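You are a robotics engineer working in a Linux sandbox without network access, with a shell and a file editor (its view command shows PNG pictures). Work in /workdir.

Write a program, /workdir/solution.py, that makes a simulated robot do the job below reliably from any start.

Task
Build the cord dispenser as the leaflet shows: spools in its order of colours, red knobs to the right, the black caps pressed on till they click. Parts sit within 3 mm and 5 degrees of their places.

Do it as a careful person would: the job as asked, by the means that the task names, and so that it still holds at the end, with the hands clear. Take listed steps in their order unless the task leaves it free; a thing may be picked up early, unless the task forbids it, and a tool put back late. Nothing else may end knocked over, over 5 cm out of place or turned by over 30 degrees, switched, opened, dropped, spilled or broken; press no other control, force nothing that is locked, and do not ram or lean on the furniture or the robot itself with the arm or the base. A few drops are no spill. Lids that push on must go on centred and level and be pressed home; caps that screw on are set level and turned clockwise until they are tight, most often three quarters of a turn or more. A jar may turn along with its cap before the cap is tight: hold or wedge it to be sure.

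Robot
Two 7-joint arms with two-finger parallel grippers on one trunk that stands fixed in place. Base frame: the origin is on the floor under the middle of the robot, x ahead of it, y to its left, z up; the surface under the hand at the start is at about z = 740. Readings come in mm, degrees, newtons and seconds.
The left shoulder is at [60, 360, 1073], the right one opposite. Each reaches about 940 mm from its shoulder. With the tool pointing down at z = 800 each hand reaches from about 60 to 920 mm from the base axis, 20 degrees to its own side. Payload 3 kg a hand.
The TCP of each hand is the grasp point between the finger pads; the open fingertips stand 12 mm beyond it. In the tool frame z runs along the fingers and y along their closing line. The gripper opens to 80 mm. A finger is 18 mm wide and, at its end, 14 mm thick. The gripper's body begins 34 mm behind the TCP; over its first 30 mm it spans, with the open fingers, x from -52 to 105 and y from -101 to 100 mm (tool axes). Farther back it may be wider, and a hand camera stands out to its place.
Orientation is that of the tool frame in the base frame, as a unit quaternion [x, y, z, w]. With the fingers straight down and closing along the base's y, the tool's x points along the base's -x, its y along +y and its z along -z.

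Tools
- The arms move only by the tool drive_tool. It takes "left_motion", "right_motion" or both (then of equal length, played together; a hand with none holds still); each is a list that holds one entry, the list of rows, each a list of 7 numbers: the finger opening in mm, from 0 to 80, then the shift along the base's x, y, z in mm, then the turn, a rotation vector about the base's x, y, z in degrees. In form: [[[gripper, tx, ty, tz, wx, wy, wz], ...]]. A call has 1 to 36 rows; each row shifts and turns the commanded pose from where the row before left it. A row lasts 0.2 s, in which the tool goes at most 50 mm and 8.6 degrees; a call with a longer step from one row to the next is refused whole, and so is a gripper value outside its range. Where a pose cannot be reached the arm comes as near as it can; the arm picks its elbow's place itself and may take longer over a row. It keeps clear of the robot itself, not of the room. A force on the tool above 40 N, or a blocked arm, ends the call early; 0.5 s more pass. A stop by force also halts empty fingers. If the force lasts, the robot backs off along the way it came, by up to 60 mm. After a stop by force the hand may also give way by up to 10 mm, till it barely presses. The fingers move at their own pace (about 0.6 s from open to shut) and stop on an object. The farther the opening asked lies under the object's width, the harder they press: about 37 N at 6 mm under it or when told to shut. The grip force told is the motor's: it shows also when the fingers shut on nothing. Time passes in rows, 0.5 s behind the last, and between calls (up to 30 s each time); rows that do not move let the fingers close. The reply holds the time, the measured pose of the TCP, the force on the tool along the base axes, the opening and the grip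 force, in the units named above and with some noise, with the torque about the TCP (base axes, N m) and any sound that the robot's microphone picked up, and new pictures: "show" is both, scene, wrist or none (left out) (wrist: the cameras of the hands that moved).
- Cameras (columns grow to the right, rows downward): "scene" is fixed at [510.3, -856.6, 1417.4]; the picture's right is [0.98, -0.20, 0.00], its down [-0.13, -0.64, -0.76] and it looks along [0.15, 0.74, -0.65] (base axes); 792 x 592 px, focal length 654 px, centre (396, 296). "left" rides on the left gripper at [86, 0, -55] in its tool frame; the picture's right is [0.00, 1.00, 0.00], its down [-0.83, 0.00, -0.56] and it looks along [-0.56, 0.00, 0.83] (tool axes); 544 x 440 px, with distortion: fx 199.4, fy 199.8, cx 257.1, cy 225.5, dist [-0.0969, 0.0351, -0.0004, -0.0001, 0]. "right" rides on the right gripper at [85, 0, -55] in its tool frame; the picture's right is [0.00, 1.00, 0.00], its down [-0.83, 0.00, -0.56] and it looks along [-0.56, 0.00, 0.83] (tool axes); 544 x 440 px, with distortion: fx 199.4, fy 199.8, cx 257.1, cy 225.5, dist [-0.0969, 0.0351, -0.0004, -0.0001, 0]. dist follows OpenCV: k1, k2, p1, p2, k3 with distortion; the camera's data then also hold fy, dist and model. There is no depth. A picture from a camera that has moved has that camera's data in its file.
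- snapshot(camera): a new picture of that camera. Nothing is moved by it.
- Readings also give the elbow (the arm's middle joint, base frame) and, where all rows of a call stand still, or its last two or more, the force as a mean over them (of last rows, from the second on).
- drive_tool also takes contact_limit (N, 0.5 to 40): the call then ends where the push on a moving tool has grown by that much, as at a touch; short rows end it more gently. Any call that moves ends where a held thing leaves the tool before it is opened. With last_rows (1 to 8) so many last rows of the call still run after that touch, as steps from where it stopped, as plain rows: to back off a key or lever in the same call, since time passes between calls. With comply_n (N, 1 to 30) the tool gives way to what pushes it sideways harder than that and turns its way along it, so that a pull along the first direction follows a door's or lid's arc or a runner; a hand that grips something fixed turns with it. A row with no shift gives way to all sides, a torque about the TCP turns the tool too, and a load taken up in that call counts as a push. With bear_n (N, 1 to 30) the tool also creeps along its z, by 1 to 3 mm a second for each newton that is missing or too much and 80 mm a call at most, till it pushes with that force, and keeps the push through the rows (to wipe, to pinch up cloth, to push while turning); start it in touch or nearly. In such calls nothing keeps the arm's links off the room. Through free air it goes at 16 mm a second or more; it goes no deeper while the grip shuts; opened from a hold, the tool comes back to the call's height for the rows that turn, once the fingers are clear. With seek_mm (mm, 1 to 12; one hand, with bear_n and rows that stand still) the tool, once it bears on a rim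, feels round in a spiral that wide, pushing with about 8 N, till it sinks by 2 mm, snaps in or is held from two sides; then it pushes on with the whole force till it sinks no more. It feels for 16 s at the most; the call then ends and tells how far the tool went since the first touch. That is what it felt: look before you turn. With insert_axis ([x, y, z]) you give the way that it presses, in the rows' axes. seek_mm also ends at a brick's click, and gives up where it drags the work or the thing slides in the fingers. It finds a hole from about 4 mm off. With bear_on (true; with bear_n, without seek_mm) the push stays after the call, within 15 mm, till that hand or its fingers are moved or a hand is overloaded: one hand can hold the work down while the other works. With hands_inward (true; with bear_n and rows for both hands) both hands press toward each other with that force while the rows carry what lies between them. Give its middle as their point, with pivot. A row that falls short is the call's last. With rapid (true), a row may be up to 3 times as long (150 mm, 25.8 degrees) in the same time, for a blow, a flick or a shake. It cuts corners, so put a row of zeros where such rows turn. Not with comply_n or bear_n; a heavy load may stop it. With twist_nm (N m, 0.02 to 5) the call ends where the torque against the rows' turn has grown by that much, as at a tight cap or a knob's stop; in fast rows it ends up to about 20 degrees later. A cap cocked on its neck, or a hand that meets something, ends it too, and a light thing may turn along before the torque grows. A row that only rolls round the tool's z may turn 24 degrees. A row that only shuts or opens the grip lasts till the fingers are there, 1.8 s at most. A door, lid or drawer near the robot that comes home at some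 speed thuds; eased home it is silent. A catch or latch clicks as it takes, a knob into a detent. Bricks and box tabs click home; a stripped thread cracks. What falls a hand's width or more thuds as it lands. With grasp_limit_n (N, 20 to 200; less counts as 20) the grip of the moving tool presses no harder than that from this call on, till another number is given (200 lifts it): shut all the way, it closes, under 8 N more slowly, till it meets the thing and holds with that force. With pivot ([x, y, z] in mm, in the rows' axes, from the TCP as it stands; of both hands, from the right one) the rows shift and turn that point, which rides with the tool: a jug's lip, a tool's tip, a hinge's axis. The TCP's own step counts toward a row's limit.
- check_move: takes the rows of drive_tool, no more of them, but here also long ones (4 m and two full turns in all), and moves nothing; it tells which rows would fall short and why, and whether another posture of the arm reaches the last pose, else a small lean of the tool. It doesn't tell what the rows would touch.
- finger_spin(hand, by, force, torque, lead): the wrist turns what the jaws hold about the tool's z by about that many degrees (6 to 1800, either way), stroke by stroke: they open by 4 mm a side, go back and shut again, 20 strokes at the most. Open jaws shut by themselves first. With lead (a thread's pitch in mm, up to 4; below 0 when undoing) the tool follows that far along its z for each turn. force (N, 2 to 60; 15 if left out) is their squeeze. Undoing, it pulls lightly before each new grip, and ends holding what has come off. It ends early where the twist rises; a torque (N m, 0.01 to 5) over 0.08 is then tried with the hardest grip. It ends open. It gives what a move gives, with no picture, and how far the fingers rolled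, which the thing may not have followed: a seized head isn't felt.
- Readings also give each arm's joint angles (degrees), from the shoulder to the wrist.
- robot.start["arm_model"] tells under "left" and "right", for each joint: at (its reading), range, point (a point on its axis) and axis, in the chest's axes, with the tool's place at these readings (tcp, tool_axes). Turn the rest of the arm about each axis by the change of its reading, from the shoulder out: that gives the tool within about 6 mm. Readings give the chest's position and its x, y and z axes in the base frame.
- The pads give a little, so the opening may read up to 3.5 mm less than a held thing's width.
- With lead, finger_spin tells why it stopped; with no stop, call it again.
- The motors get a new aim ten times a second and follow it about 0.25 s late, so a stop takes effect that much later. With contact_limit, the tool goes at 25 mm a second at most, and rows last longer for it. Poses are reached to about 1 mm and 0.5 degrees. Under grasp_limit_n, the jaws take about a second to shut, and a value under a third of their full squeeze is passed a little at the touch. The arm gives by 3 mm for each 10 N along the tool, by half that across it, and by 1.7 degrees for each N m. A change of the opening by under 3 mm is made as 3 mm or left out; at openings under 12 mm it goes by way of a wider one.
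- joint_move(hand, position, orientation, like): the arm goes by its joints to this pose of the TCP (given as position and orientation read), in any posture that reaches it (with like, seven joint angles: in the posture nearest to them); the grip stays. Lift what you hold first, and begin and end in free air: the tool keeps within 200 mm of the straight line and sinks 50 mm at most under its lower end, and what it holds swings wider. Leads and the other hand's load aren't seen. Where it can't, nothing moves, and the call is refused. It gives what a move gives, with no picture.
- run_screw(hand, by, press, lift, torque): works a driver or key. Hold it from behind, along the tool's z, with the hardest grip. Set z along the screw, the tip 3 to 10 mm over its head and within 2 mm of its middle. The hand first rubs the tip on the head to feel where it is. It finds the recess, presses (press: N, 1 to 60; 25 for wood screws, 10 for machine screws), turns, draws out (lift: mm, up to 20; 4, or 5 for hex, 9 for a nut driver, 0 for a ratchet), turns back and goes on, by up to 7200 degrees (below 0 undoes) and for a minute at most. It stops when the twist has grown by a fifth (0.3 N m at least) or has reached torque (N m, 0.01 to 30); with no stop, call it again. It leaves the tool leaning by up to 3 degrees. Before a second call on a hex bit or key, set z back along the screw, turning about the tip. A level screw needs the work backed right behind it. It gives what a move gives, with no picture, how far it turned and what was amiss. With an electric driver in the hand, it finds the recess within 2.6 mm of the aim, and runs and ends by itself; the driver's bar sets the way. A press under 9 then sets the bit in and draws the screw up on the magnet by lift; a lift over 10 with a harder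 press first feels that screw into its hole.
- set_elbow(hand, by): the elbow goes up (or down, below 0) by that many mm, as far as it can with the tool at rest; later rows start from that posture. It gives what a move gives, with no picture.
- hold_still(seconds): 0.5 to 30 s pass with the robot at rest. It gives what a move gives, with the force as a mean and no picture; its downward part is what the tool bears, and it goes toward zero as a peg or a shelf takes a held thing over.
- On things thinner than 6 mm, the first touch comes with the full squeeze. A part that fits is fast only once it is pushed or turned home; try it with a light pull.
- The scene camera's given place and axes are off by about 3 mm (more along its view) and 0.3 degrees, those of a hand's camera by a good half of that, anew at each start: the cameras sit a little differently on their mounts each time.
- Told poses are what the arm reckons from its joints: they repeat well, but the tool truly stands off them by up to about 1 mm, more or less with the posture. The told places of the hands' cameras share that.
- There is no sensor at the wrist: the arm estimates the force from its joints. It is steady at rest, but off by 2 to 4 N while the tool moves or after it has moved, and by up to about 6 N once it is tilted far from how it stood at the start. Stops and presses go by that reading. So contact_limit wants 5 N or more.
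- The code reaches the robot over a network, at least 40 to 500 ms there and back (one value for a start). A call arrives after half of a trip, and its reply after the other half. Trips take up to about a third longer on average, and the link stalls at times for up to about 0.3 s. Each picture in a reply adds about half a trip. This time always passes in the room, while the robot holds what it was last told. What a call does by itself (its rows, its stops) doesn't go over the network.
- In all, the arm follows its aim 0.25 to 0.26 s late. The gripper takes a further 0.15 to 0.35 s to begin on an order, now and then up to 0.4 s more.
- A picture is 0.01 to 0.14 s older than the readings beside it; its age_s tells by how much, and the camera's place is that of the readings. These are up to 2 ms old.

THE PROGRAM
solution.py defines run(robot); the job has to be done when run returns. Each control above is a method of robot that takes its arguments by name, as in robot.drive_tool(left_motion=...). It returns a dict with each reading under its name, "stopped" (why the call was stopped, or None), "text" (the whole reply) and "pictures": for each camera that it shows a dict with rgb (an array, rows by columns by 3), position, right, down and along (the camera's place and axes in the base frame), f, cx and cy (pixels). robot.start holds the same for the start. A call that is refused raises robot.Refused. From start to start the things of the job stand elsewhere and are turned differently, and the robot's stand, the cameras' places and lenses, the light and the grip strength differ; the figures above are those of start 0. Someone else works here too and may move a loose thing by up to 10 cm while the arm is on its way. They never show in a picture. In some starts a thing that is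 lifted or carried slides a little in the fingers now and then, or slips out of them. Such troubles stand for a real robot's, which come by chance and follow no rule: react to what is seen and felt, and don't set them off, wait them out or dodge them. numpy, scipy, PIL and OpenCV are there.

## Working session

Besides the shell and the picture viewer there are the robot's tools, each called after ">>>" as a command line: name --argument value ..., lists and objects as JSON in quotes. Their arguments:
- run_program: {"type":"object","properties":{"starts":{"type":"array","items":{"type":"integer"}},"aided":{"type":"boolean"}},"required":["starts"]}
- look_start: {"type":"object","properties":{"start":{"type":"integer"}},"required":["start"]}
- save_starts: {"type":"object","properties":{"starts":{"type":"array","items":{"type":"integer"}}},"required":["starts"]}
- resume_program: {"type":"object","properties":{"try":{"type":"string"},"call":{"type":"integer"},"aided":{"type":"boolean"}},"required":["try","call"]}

Start 0 reads:
time_s: 0.0
left_position: [656.7, 205.4, 1086.7]
left_orientation: [0.0, 1.0, 0.0, 0.001]
left_force: [0.0, 0.0, 0.0]
left_moment: [0.0, 0.0, 0.0]
left_grip_width: 80.0
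left_finger_force: 0.1
left_joint angles: [9.8, 11.3, 5.1, 101.7, -1.1, 67.1, 15.3]
left_elbow: [199.1, 328.0, 1367.0]
right_position: [550.2, -345.6, 1056.9]
right_orientation: [0.0, 1.0, -0.001, 0.001]
right_force: [0.0, 0.0, 0.0]
right_moment: [0.0, 0.0, 0.0]
right_grip_width: 80.0
right_finger_force: 0.0
right_joint angles: [0.8, -8.8, 0.8, 130.9, 0.0, 57.8, 1.6]
right_elbow: [93.0, -357.9, 1398.0]
chest position: [0.0, 0.1, 1073.1]
chest axes: [[1.0, 0.0, 0.0], [0.0, 1.0, 0.0], [0.0, 0.0, 1.0]]
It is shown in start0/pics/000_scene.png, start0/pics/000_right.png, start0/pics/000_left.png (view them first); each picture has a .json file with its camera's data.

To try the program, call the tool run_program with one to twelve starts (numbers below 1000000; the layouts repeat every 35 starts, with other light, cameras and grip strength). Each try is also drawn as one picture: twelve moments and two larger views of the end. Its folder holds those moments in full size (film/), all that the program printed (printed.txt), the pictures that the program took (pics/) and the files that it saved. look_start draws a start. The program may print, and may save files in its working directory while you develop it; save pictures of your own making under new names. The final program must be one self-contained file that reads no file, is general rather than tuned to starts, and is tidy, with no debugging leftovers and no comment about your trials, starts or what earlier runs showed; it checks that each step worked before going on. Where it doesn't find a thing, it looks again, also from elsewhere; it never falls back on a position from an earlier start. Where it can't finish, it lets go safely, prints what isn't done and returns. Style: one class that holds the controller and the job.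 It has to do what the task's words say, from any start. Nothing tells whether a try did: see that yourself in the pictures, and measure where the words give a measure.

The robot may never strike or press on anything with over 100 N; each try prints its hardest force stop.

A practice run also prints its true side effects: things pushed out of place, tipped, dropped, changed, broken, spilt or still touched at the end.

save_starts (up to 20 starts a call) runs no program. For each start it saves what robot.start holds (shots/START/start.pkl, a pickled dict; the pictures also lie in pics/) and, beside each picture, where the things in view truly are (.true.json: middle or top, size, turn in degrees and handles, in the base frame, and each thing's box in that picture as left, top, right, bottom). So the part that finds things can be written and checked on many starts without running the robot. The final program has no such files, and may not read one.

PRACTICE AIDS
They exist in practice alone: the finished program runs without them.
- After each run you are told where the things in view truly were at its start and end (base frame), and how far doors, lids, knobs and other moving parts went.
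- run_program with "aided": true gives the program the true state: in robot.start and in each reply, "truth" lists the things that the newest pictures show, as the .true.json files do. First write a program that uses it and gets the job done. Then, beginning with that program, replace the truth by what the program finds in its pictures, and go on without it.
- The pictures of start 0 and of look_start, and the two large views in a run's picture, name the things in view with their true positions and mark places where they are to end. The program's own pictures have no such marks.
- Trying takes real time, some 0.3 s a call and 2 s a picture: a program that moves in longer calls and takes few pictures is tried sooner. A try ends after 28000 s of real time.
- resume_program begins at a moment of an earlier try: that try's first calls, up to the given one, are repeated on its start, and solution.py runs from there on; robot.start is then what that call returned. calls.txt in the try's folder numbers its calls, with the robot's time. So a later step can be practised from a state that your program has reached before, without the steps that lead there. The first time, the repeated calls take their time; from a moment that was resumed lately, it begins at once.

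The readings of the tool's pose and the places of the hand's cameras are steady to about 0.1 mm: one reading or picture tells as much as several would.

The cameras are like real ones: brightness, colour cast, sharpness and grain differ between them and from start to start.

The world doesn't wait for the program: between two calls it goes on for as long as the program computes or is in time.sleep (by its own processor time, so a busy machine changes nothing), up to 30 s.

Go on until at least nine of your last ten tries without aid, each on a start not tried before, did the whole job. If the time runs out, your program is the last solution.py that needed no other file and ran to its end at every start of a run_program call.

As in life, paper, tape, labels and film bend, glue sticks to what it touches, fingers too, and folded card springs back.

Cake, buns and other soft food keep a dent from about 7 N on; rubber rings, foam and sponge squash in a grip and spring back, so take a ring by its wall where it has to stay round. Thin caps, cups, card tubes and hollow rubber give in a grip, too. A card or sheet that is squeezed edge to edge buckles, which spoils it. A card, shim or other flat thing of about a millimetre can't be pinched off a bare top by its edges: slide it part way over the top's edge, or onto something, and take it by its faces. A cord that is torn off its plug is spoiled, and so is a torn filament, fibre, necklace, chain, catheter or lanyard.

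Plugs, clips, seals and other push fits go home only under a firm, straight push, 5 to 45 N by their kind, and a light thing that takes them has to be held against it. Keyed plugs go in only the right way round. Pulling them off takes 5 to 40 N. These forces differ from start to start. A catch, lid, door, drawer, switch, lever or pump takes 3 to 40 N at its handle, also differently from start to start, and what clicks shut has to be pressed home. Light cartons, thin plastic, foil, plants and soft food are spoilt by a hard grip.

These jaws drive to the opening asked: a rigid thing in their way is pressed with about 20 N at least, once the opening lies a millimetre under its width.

```bash
cd /workdir; ls -laR . | head -50; for f in start0/pics/*.json; do echo $f; cat $f; echo; done; nproc; free -g; python3 -V
```

```text
.:
total 16
drwxr-xr-x  4 agent agent 4096 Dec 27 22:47 .
drwxr-xr-x 22 root  root  4096 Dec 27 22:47 ..
drwxr-xr-x  2 agent agent 4096 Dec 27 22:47 pics
drwxr-xr-x  3 agent agent 4096 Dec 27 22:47 start0

./pics:
total 8
drwxr-xr-x 2 agent agent 4096 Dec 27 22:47 .
drwxr-xr-x 4 agent agent 4096 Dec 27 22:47 ..

./start0:
total 12
drwxr-xr-x 3 agent agent 4096 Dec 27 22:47 .
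drwxr-xr-x 4 agent agent 4096 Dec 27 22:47 ..
drwxr-xr-x 2 agent agent 4096 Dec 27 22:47 pics

./start0/pics:
total 1200
drwxr-xr-x 2 agent agent   4096 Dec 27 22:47 .
drwxr-xr-x 3 agent agent   4096 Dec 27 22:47 ..
-rw-r--r-- 1 agent agent    272 Jan  1  1970 000_left.json
-rw-r--r-- 1 agent agent 331186 Jan  1  1970 000_left.png
-rw-r--r-- 1 agent agent    276 Jan  1  1970 000_right.json
-rw-r--r-- 1 agent agent 281341 Jan  1  1970 000_right.png
-rw-r--r-- 1 agent agent    197 Jan  1  1970 000_scene.json
-rw-r--r-- 1 agent agent 592222 Jan  1  1970 000_scene.png
start0/pics/000_left.json
{"position": [570.6, 206.1, 1141.3], "right": [0.0013, 1.0, 0.001], "down": [0.8259, -0.0016, 0.5638], "along": [0.5638, 0.0001, -0.8259], "f": 199.4, "cx": 257.1, "cy": 225.5, "fy": 199.8, "dist": [-0.0969, 0.0351, -0.0004, -0.0001, 0], "model": "radial", "age_s": 0.032}
start0/pics/000_right.json
{"position": [465.8, -345.6, 1112.2], "right": [0.0011, 1.0, -0.0012], "down": [0.8257, -0.0002, 0.5642], "along": [0.5642, -0.0016, -0.8257], "f": 199.4, "cx": 257.1, "cy": 225.5, "fy": 199.8, "dist": [-0.0969, 0.0351, -0.0004, -0.0001, 0], "model": "radial", "age_s": 0.021}
start0/pics/000_scene.json
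{"position": [510.3, -856.6, 1417.4], "right": [0.9805, -0.1964, 0.0], "down": [-0.1285, -0.6416, -0.7562], "along": [0.1485, 0.7415, -0.6543], "f": 653.6, "cx": 396.0, "cy": 296.0, "age_s": 0.106}
2
               total        used        free      shared  buff/cache   available
Mem:               3           0           3           0           0           3
Swap:              0           0           0
Python 3.13.15
```

View /workdir/start0/pics/000_scene.png

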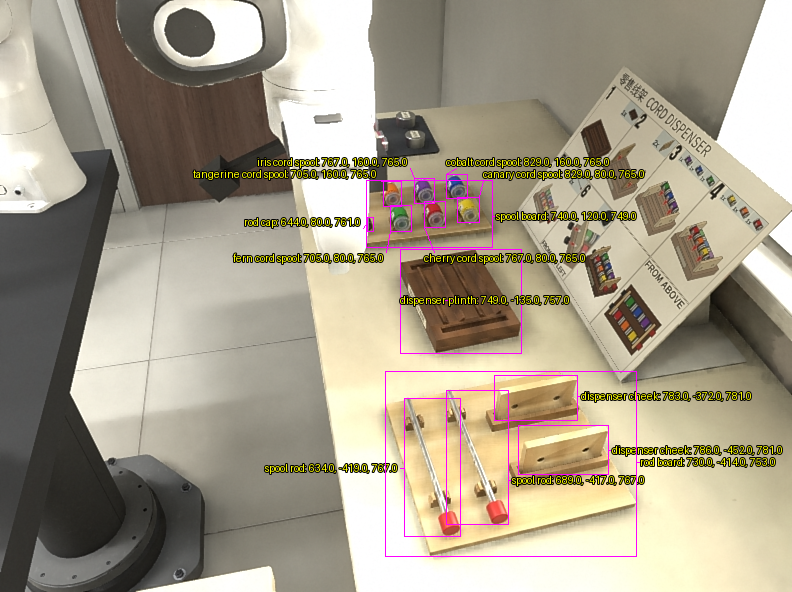

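View /workdir/start0/pics/000_right.png

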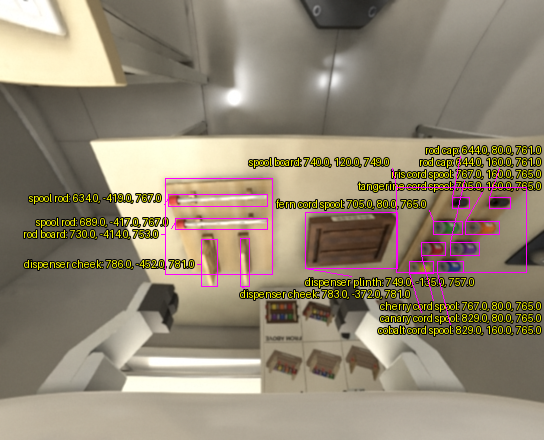

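View /workdir/start0/pics/000_left.png

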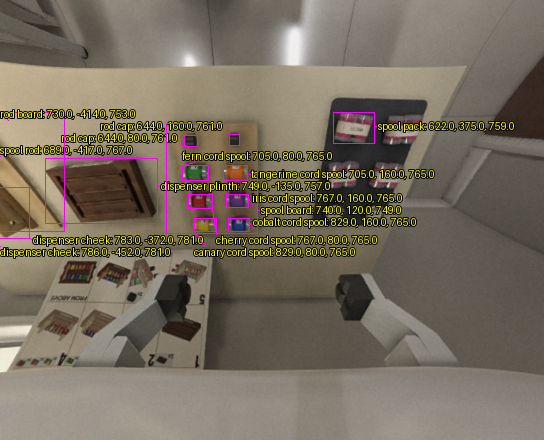

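>>> save_starts --starts '[0,1,2,3,4,5,6,7,8,9,10,11,12,13,14,15,16,17,18,19]'

```text
shots/0: start.pkl, pics/000_scene.true.json, pics/000_right.true.json, pics/000_left.true.json
shots/1: start.pkl, pics/000_scene.true.json, pics/000_right.true.json, pics/000_left.true.json
shots/2: start.pkl, pics/000_scene.true.json, pics/000_right.true.json, pics/000_left.true.json
shots/3: start.pkl, pics/000_scene.true.json, pics/000_right.true.json, pics/000_left.true.json
shots/4: start.pkl, pics/000_scene.true.json, pics/000_right.true.json, pics/000_left.true.json
shots/5: start.pkl, pics/000_scene.true.json, pics/000_right.true.json, pics/000_left.true.json
shots/6: start.pkl, pics/000_scene.true.json, pics/000_right.true.json, pics/000_left.true.json
shots/7: start.pkl, pics/000_scene.true.json, pics/000_right.true.json, pics/000_left.true.json
shots/8: start.pkl, pics/000_scene.true.json, pics/000_right.true.json, pics/000_left.true.json
shots/9: start.pkl, pics/000_scene.true.json, pics/000_right.true.json, pics/000_left.true.json
shots/10: start.pkl, pics/000_scene.true.json, pics/000_right.true.json, pics/000_left.true.json
shots/11: start.pkl, pics/000_scene.true.json, pics/000_right.true.json, pics/000_left.true.json
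shots/12: start.pkl, pics/000_scene.true.json, pics/000_right.true.json, pics/000_left.true.json
shots/13: start.pkl, pics/000_scene.true.json, pics/000_right.true.json, pics/000_left.true.json
shots/14: start.pkl, pics/000_scene.true.json, pics/000_right.true.json, pics/000_left.true.json
shots/15: start.pkl, pics/000_scene.true.json, pics/000_right.true.json, pics/000_left.true.json
shots/16: start.pkl, pics/000_scene.true.json, pics/000_right.true.json, pics/000_left.true.json
shots/17: start.pkl, pics/000_scene.true.json, pics/000_right.true.json, pics/000_left.true.json
shots/18: start.pkl, pics/000_scene.true.json, pics/000_right.true.json, pics/000_left.true.json
shots/19: start.pkl, pics/000_scene.true.json, pics/000_right.true.json, pics/000_left.true.json
```

```bash
cd /workdir; ls -R shots/0; for f in shots/0/pics/*.true.json; do echo $f; cat $f; echo; done; python3 -c "
import pickle
d=pickle.load(open('shots/0/start.pkl','rb'))
for k,v in d.items():
    if k=='pictures':
        for c,p in v.items(): print(c,{a:(b if a!='rgb' else b.shape) for a,b in p.items()})
    else: print(k,':',v)
"; pip list 2>/dev/null
```

```text
shots/0:
pics
start.pkl

shots/0/pics:
000_left.json
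000_left.png
000_left.true.json
000_right.json
000_right.png
000_right.true.json
000_scene.json
000_scene.png
000_scene.true.json
shots/0/pics/000_left.true.json
{"time_s": 0.0, "things": [{"name": "dispenser plinth", "centre": [749.0, -135.0, 757.0], "size": [184.0, 128.0, 35.0], "yaw": -86.0, "tilt": 0, "foot_top_z": [740.0, 775.0], "box": [45, 158, 157, 223]}, {"name": "dispenser cheek", "centre": [783.0, -372.0, 781.0], "size": [9.0, 100.0, 61.0], "yaw": -87.0, "tilt": 0, "foot_top_z": [751.0, 812.0], "box": [-41, 187, 29, 238]}, {"name": "dispenser cheek", "centre": [786.0, -452.0, 781.0], "size": [9.0, 100.0, 61.0], "yaw": -87.0, "tilt": 0, "foot_top_z": [751.0, 812.0], "box": [-40, 206, -10, 239]}, {"name": "cherry cord spool", "centre": [767.0, 80.0, 765.0], "size": [29.0, 29.0, 44.0], "yaw": 0.0, "tilt": 90, "foot_top_z": [750.0, 781.0], "box": [188, 194, 212, 208]}, {"name": "tangerine cord spool", "centre": [705.0, 160.0, 765.0], "size": [29.0, 29.0, 44.0], "yaw": 0.0, "tilt": 90, "foot_top_z": [750.0, 781.0], "box": [223, 165, 247, 180]}, {"name": "canary cord spool", "centre": [829.0, 80.0, 765.0], "size": [29.0, 29.0, 44.0], "yaw": 0.0, "tilt": 90, "foot_top_z": [750.0, 781.0], "box": [194, 218, 216, 231]}, {"name": "fern cord spool", "centre": [705.0, 80.0, 765.0], "size": [29.0, 29.0, 44.0], "yaw": 0.0, "tilt": 90, "foot_top_z": [750.0, 781.0], "box": [182, 165, 208, 180]}, {"name": "cobalt cord spool", "centre": [829.0, 160.0, 765.0], "size": [29.0, 29.0, 44.0], "yaw": 0.0, "tilt": 90, "foot_top_z": [750.0, 781.0], "box": [228, 218, 249, 231]}, {"name": "iris cord spool", "centre": [767.0, 160.0, 765.0], "size": [29.0, 29.0, 44.0], "yaw": 0.0, "tilt": 90, "foot_top_z": [750.0, 781.0], "box": [226, 194, 248, 207]}, {"name": "spool rod", "centre": [634.0,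 -419.0, 767.0], "size": [20.0, 20.0, 188.0], "yaw": -177.0, "tilt": 90, "foot_top_z": [755.0, 779.0]}, {"name": "spool rod", "centre": [689.0, -417.0, 767.0], "size": [20.0, 20.0, 188.0], "yaw": -177.0, "tilt": 90, "foot_top_z": [755.0, 779.0], "box": [-42, 162, -5, 169]}, {"name": "rod cap", "centre": [644.0, 160.0, 761.0], "size": [20.0, 20.0, 18.0], "yaw": 180.0, "tilt": 90, "foot_top_z": [750.0, 772.0], "box": [229, 134, 239, 145]}, {"name": "rod cap", "centre": [644.0, 80.0, 761.0], "size": [20.0, 20.0, 18.0], "yaw": 180.0, "tilt": 90, "foot_top_z": [750.0, 772.0], "box": [184, 135, 197, 146]}, {"name": "spool board", "centre": [740.0, 120.0, 749.0], "size": [164.0, 244.0, 18.0], "yaw": -90.0, "tilt": 0, "foot_top_z": [740.0, 758.0], "box": [166, 123, 257, 233]}, {"name": "rod board", "centre": [730.0, -414.0, 753.0], "size": [210.0, 244.0, 27.0], "yaw": -87.0, "tilt": 0, "foot_top_z": [740.0, 767.0], "box": [-48, 112, 64, 231]}, {"name": "spool pack", "centre": [622.0, 375.0, 759.0], "size": [58.0, 44.0, 29.0], "yaw": -95.0, "tilt": 0, "foot_top_z": [745.0, 774.0], "box": [333, 112, 374, 143]}]}
shots/0/pics/000_right.true.json
{"time_s": 0.0, "things": [{"name": "dispenser plinth", "centre": [749.0, -135.0, 757.0], "size": [184.0, 128.0, 35.0], "yaw": -86.0, "tilt": 0, "foot_top_z": [740.0, 775.0], "box": [305, 212, 397, 268]}, {"name": "dispenser cheek", "centre": [783.0, -372.0, 781.0], "size": [9.0, 100.0, 61.0], "yaw": -87.0, "tilt": 0, "foot_top_z": [751.0, 812.0], "box": [240, 238, 249, 286]}, {"name": "dispenser cheek", "centre": [786.0, -452.0, 781.0], "size": [9.0, 100.0, 61.0], "yaw": -87.0, "tilt": 0, "foot_top_z": [751.0, 812.0], "box": [201, 239, 217, 286]}, {"name": "cherry cord spool", "centre": [767.0, 80.0, 765.0], "size": [29.0, 29.0, 44.0], "yaw":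 0.0, "tilt": 90, "foot_top_z": [750.0, 781.0], "box": [421, 242, 445, 255]}, {"name": "tangerine cord spool", "centre": [705.0, 160.0, 765.0], "size": [29.0, 29.0, 44.0], "yaw": 0.0, "tilt": 90, "foot_top_z": [750.0, 781.0], "box": [465, 221, 499, 234]}, {"name": "canary cord spool", "centre": [829.0, 80.0, 765.0], "size": [29.0, 29.0, 44.0], "yaw": 0.0, "tilt": 90, "foot_top_z": [750.0, 781.0], "box": [409, 261, 433, 273]}, {"name": "fern cord spool", "centre": [705.0, 80.0, 765.0], "size": [29.0, 29.0, 44.0], "yaw": 0.0, "tilt": 90, "foot_top_z": [750.0, 781.0], "box": [433, 221, 462, 234]}, {"name": "cobalt cord spool", "centre": [829.0, 160.0, 765.0], "size": [29.0, 29.0, 44.0], "yaw": 0.0, "tilt": 90, "foot_top_z": [750.0, 781.0], "box": [437, 261, 463, 272]}, {"name": "iris cord spool", "centre": [767.0, 160.0, 765.0], "size": [29.0, 29.0, 44.0], "yaw": 0.0, "tilt": 90, "foot_top_z": [750.0, 781.0], "box": [450, 242, 479, 255]}, {"name": "spool rod", "centre": [634.0, -419.0, 767.0], "size": [20.0, 20.0, 188.0], "yaw": -177.0, "tilt": 90, "foot_top_z": [755.0, 779.0], "box": [168, 194, 267, 206]}, {"name": "spool rod", "centre": [689.0, -417.0, 767.0], "size": [20.0, 20.0, 188.0], "yaw": -177.0, "tilt": 90, "foot_top_z": [755.0, 779.0], "box": [175, 218, 267, 229]}, {"name": "rod cap", "centre": [644.0, 160.0, 761.0], "size": [20.0, 20.0, 18.0], "yaw": 180.0, "tilt": 90, "foot_top_z": [750.0, 772.0], "box": [489, 197, 510, 208]}, {"name": "rod cap", "centre": [644.0, 80.0, 761.0], "size": [20.0, 20.0, 18.0], "yaw": 180.0, "tilt": 90, "foot_top_z": [750.0, 772.0], "box": [452, 197, 469, 208]}, {"name": "spool board", "centre": [740.0, 120.0, 749.0], "size": [164.0, 244.0, 18.0], "yaw": -90.0, "tilt": 0, "foot_top_z": [740.0, 758.0], "box": [396, 187, 526, 272]}, {"name":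 "rod board", "centre": [730.0, -414.0, 753.0], "size": [210.0, 244.0, 27.0], "yaw": -87.0, "tilt": 0, "foot_top_z": [740.0, 767.0], "box": [165, 178, 272, 274]}, {"name": "spool pack", "centre": [622.0, 375.0, 759.0], "size": [58.0, 44.0, 29.0], "yaw": -95.0, "tilt": 0, "foot_top_z": [745.0, 774.0]}]}
shots/0/pics/000_scene.true.json
{"time_s": 0.0, "things": [{"name": "dispenser plinth", "centre": [749.0, -135.0, 757.0], "size": [184.0, 128.0, 35.0], "yaw": -86.0, "tilt": 0, "foot_top_z": [740.0, 775.0], "box": [400, 249, 521, 353]}, {"name": "dispenser cheek", "centre": [783.0, -372.0, 781.0], "size": [9.0, 100.0, 61.0], "yaw": -87.0, "tilt": 0, "foot_top_z": [751.0, 812.0], "box": [494, 375, 577, 420]}, {"name": "dispenser cheek", "centre": [786.0, -452.0, 781.0], "size": [9.0, 100.0, 61.0], "yaw": -87.0, "tilt": 0, "foot_top_z": [751.0, 812.0], "box": [518, 425, 608, 474]}, {"name": "cherry cord spool", "centre": [767.0, 80.0, 765.0], "size": [29.0, 29.0, 44.0], "yaw": 0.0, "tilt": 90, "foot_top_z": [750.0, 781.0], "box": [424, 201, 445, 227]}, {"name": "tangerine cord spool", "centre": [705.0, 160.0, 765.0], "size": [29.0, 29.0, 44.0], "yaw": 0.0, "tilt": 90, "foot_top_z": [750.0, 781.0], "box": [383, 181, 401, 206]}, {"name": "canary cord spool", "centre": [829.0, 80.0, 765.0], "size": [29.0, 29.0, 44.0], "yaw": 0.0, "tilt": 90, "foot_top_z": [750.0, 781.0], "box": [457, 197, 479, 222]}, {"name": "fern cord spool", "centre": [705.0, 80.0, 765.0], "size": [29.0, 29.0, 44.0], "yaw": 0.0, "tilt": 90, "foot_top_z": [750.0, 781.0], "box": [390, 205, 411, 231]}, {"name": "cobalt cord spool", "centre": [829.0, 160.0, 765.0], "size": [29.0, 29.0, 44.0], "yaw": 0.0, "tilt": 90, "foot_top_z": [750.0, 781.0], "box": [446, 174, 467, 198]}, {"name": "iris cord spool", "centre":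 [767.0, 160.0, 765.0], "size": [29.0, 29.0, 44.0], "yaw": 0.0, "tilt": 90, "foot_top_z": [750.0, 781.0], "box": [414, 178, 434, 203]}, {"name": "spool rod", "centre": [634.0, -419.0, 767.0], "size": [20.0, 20.0, 188.0], "yaw": -177.0, "tilt": 90, "foot_top_z": [755.0, 779.0], "box": [404, 398, 460, 536]}, {"name": "spool rod", "centre": [689.0, -417.0, 767.0], "size": [20.0, 20.0, 188.0], "yaw": -177.0, "tilt": 90, "foot_top_z": [755.0, 779.0], "box": [446, 390, 508, 524]}, {"name": "rod cap", "centre": [644.0, 160.0, 761.0], "size": [20.0, 20.0, 18.0], "yaw": 180.0, "tilt": 90, "foot_top_z": [750.0, 772.0]}, {"name": "rod cap", "centre": [644.0, 80.0, 761.0], "size": [20.0, 20.0, 18.0], "yaw": 180.0, "tilt": 90, "foot_top_z": [750.0, 772.0], "box": [367, 217, 373, 231]}, {"name": "spool board", "centre": [740.0, 120.0, 749.0], "size": [164.0, 244.0, 18.0], "yaw": -90.0, "tilt": 0, "foot_top_z": [740.0, 758.0], "box": [366, 180, 492, 247]}, {"name": "rod board", "centre": [730.0, -414.0, 753.0], "size": [210.0, 244.0, 27.0], "yaw": -87.0, "tilt": 0, "foot_top_z": [740.0, 767.0], "box": [385, 371, 636, 556]}, {"name": "spool pack", "centre": [622.0, 375.0, 759.0], "size": [58.0, 44.0, 29.0], "yaw": -95.0, "tilt": 0, "foot_top_z": [745.0, 774.0]}]}
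stopped : None
text : time_s: 0.0
left_position: [656.7, 205.4, 1086.7]
left_orientation: [0.0, 1.0, 0.0, 0.001]
left_force: [0.0, 0.0, 0.0]
left_moment: [0.0, 0.0, 0.0]
left_grip_width: 80.0
left_finger_force: 0.1
left_joint angles: [9.8, 11.3, 5.1, 101.7, -1.1, 67.1, 15.3]
left_elbow: [199.1, 328.0, 1367.0]
right_position: [550.2, -345.6, 1056.9]
right_orientation: [0.0, 1.0, -0.001, 0.001]
right_force: [0.0, 0.0, 0.0]
right_moment: [0.0, 0.0, 0.0]
right_grip_width: 80.0
right_finger_force: 0.0
right_joint angles: [0.8, -8.8, 0.8, 130.9, 0.0, 57.8, 1.6]
right_elbow: [93.0, -357.9, 1398.0]
chest position: [0.0, 0.1, 1073.1]
chest axes: [[1.0, 0.0, 0.0], [0.0, 1.0, 0.0], [0.0, 0.0, 1.0]]
time_s : 0.0
left_position : [656.7, 205.4, 1086.7]
left_orientation : [0.0, 1.0, 0.0, 0.001]
left_force : [0.0, 0.0, 0.0]
left_moment : [0.0, 0.0, 0.0]
left_grip_width : 80.0
left_finger_force : 0.1
left_joint angles : [9.8, 11.3, 5.1, 101.7, -1.1, 67.1, 15.3]
left_elbow : [199.1, 328.0, 1367.0]
right_position : [550.2, -345.6, 1056.9]
right_orientation : [0.0, 1.0, -0.001, 0.001]
right_force : [0.0, 0.0, 0.0]
right_moment : [0.0, 0.0, 0.0]
right_grip_width : 80.0
right_finger_force : 0.0
right_joint angles : [0.8, -8.8, 0.8, 130.9, 0.0, 57.8, 1.6]
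right_elbow : [93.0, -357.9, 1398.0]
chest position : [0.0, 0.1, 1073.1]
chest axes : [[1.0, 0.0, 0.0], [0.0, 1.0, 0.0], [0.0, 0.0, 1.0]]
scene {'position': array([ 510.3, -856.6, 1417.4]), 'right': array([ 0.9805, -0.1964,  0.    ]), 'down': array([-0.1285, -0.6416, -0.7562]), 'along': array([ 0.1485,  0.7415, -0.6543]), 'f': 653.6, 'cx': 396.0, 'cy': 296.0, 'age_s': 0.106, 'rgb': (592, 792, 3)}
right {'position': array([ 465.8, -345.6, 1112.2]), 'right': array([ 0.0011,  1.    , -0.0012]), 'down': array([ 8.257e-01, -2.000e-04,  5.642e-01]), 'along': array([ 0.5642, -0.0016, -0.8257]), 'f': 199.4, 'cx': 257.1, 'cy': 225.5, 'fy': 199.8, 'dist': array([-0.0969,  0.0351, -0.0004, -0.0001,  0.    ]), 'model': 'radial', 'age_s': 0.021, 'rgb': (440, 544, 3)}
left {'position': array([ 570.6,  206.1, 1141.3]), 'right': array([0.0013, 1.    , 0.001 ]), 'down': array([ 0.8259, -0.0016,  0.5638]), 'along': array([ 5.638e-01,  1.000e-04, -8.259e-01]), 'f': 199.4, 'cx': 257.1, 'cy': 225.5, 'fy': 199.8, 'dist': array([-0.0969,  0.0351, -0.0004, -0.0001,  0.    ]), 'model': 'radial', 'age_s': 0.032, 'rgb': (440, 544, 3)}
arm_model : {'left': {'at': [9.82, 11.26, 5.11, 101.65, -1.14, 67.08, 15.29], 'range': [[-164.0, 164.0], [-99.0, 99.0], [-164.0, 164.0], [6.0, 174.0], [-164.0, 164.0], [-33.0, 179.0], [-209.0, 119.0]], 'point': [[60.0, 360.0, 0.0], [60.0, 360.0, 0.0], [120.8, 349.5, 309.9], [199.0, 328.5, 293.9], [571.6, 228.5, 220.7], [571.6, 228.5, 220.7], [656.7, 205.3, 113.7]], 'axis': [[0.0, 0.0, -1.0], [0.1706, 0.9853, 0.0], [-0.1924, 0.0333, -0.9808], [0.256, 0.9665, -0.0174], [-0.889, 0.2424, 0.3886], [0.2635, 0.9647, 0.001], [-0.0012, -0.0007, 1.0]], 'slides': [False, False, False, False, False, False, False], 'tcp': [656.8, 205.4, 13.7], 'tool_axes': [[-1.0, -0.0002, -0.0012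], [-0.0002, 1.0, 0.0007], [0.0012, 0.0007, -1.0]]}, 'right': {'at': [0.84, -8.82, 0.84, 130.9, 0.05, 57.83, 1.63], 'range': [[-164.0, 164.0], [-99.0, 99.0], [-164.0, 164.0], [6.0, 174.0], [-164.0, 164.0], [-33.0, 179.0], [-209.0, 119.0]], 'point': [[60.0, -360.0, 0.0], [60.0, -360.0, 0.0], [11.6, -360.7, 312.3], [93.1, -358.3, 324.9], [462.1, -347.8, 190.8], [462.1, -347.8, 190.8], [550.2, -345.4, 83.9]], 'axis': [[0.0, 0.0, 1.0], [-0.0147, 0.9999, 0.0], [-0.1532, -0.0023, 0.9882], [-0.0292, 0.9996, -0.0023], [0.8469, 0.0236, -0.5312], [-0.0288, 0.9996, -0.0015], [0.0015, -0.0015, -1.0]], 'slides': [False, False, False, False, False, False, False], 'tcp': [550.4, -345.6, -16.1], 'tool_axes': [[-1.0, -0.0004, -0.0015], [-0.0004, 1.0, -0.0015], [0.0015, -0.0015, -1.0]]}}
```

>>> save_starts --starts '[20,21,22,23,24,25,26,27,28,29,30,31,32,33,34,35,36,37,38,39]'

```text
shots/20: start.pkl, pics/000_scene.true.json, pics/000_right.true.json, pics/000_left.true.json
shots/21: start.pkl, pics/000_scene.true.json, pics/000_right.true.json, pics/000_left.true.json
shots/22: start.pkl, pics/000_scene.true.json, pics/000_right.true.json, pics/000_left.true.json
shots/23: start.pkl, pics/000_scene.true.json, pics/000_right.true.json, pics/000_left.true.json
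shots/24: start.pkl, pics/000_scene.true.json, pics/000_right.true.json, pics/000_left.true.json
shots/25: start.pkl, pics/000_scene.true.json, pics/000_right.true.json, pics/000_left.true.json
shots/26: start.pkl, pics/000_scene.true.json, pics/000_right.true.json, pics/000_left.true.json
shots/27: start.pkl, pics/000_scene.true.json, pics/000_right.true.json, pics/000_left.true.json
shots/28: start.pkl, pics/000_scene.true.json, pics/000_right.true.json, pics/000_left.true.json
shots/29: start.pkl, pics/000_scene.true.json, pics/000_right.true.json, pics/000_left.true.json
shots/30: start.pkl, pics/000_scene.true.json, pics/000_right.true.json, pics/000_left.true.json
shots/31: start.pkl, pics/000_scene.true.json, pics/000_right.true.json, pics/000_left.true.json
shots/32: start.pkl, pics/000_scene.true.json, pics/000_right.true.json, pics/000_left.true.json
shots/33: start.pkl, pics/000_scene.true.json, pics/000_right.true.json, pics/000_left.true.json
shots/34: start.pkl, pics/000_scene.true.json, pics/000_right.true.json, pics/000_left.true.json
shots/35: start.pkl, pics/000_scene.true.json, pics/000_right.true.json, pics/000_left.true.json
shots/36: start.pkl, pics/000_scene.true.json, pics/000_right.true.json, pics/000_left.true.json
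shots/37: start.pkl, pics/000_scene.true.json, pics/000_right.true.json, pics/000_left.true.json
shots/38: start.pkl, pics/000_scene.true.json, pics/000_right.true.json, pics/000_left.true.json
shots/39: start.pkl, pics/000_scene.true.json, pics/000_right.true.json, pics/000_left.true.json
```

```bash
cd /workdir; mkdir -p w; python3 -c "
import cv2,numpy as np
im=cv2.imread('shots/0/pics/000_scene.png')
c=im[50:400,500:792]
cv2.imwrite('w/a.png',cv2.resize(c,None,fx=3.5,fy=3.5,interpolation=cv2.INTER_CUBIC))
c=im[160:570,350:650]
cv2.imwrite('w/b.png',cv2.resize(c,None,fx=3,fy=3,interpolation=cv2.INTER_CUBIC))
"; python3 -c "
import cv2, scipy, numpy, PIL; print(cv2.__version__, scipy.__version__, numpy.__version__, PIL.__version__)"; python3 -c "import matplotlib" ; python3 -c "import mujoco"; python3 -c "import sklearn"; python3 -c "import torch"; which gcc g++
```

```text
4.12.0 1.16.1 2.3.5 12.3.0Traceback (most recent call last):
  File "<string>", line 1, in <module>
    import matplotlib
ModuleNotFoundError: No module named 'matplotlib'
Traceback (most recent call last):
  File "<string>", line 1, in <module>
    import sklearn
ModuleNotFoundError: No module named 'sklearn'
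Traceback (most recent call last):
  File "<string>", line 1, in <module>
    import torch
ModuleNotFoundError: No module named 'torch'
which: no gcc in (/usr/local/sbin:/usr/local/bin:/usr/sbin:/usr/bin:/sbin:/bin)
which: no g++ in (/usr/local/sbin:/usr/local/bin:/usr/sbin:/usr/bin:/sbin:/bin)
```

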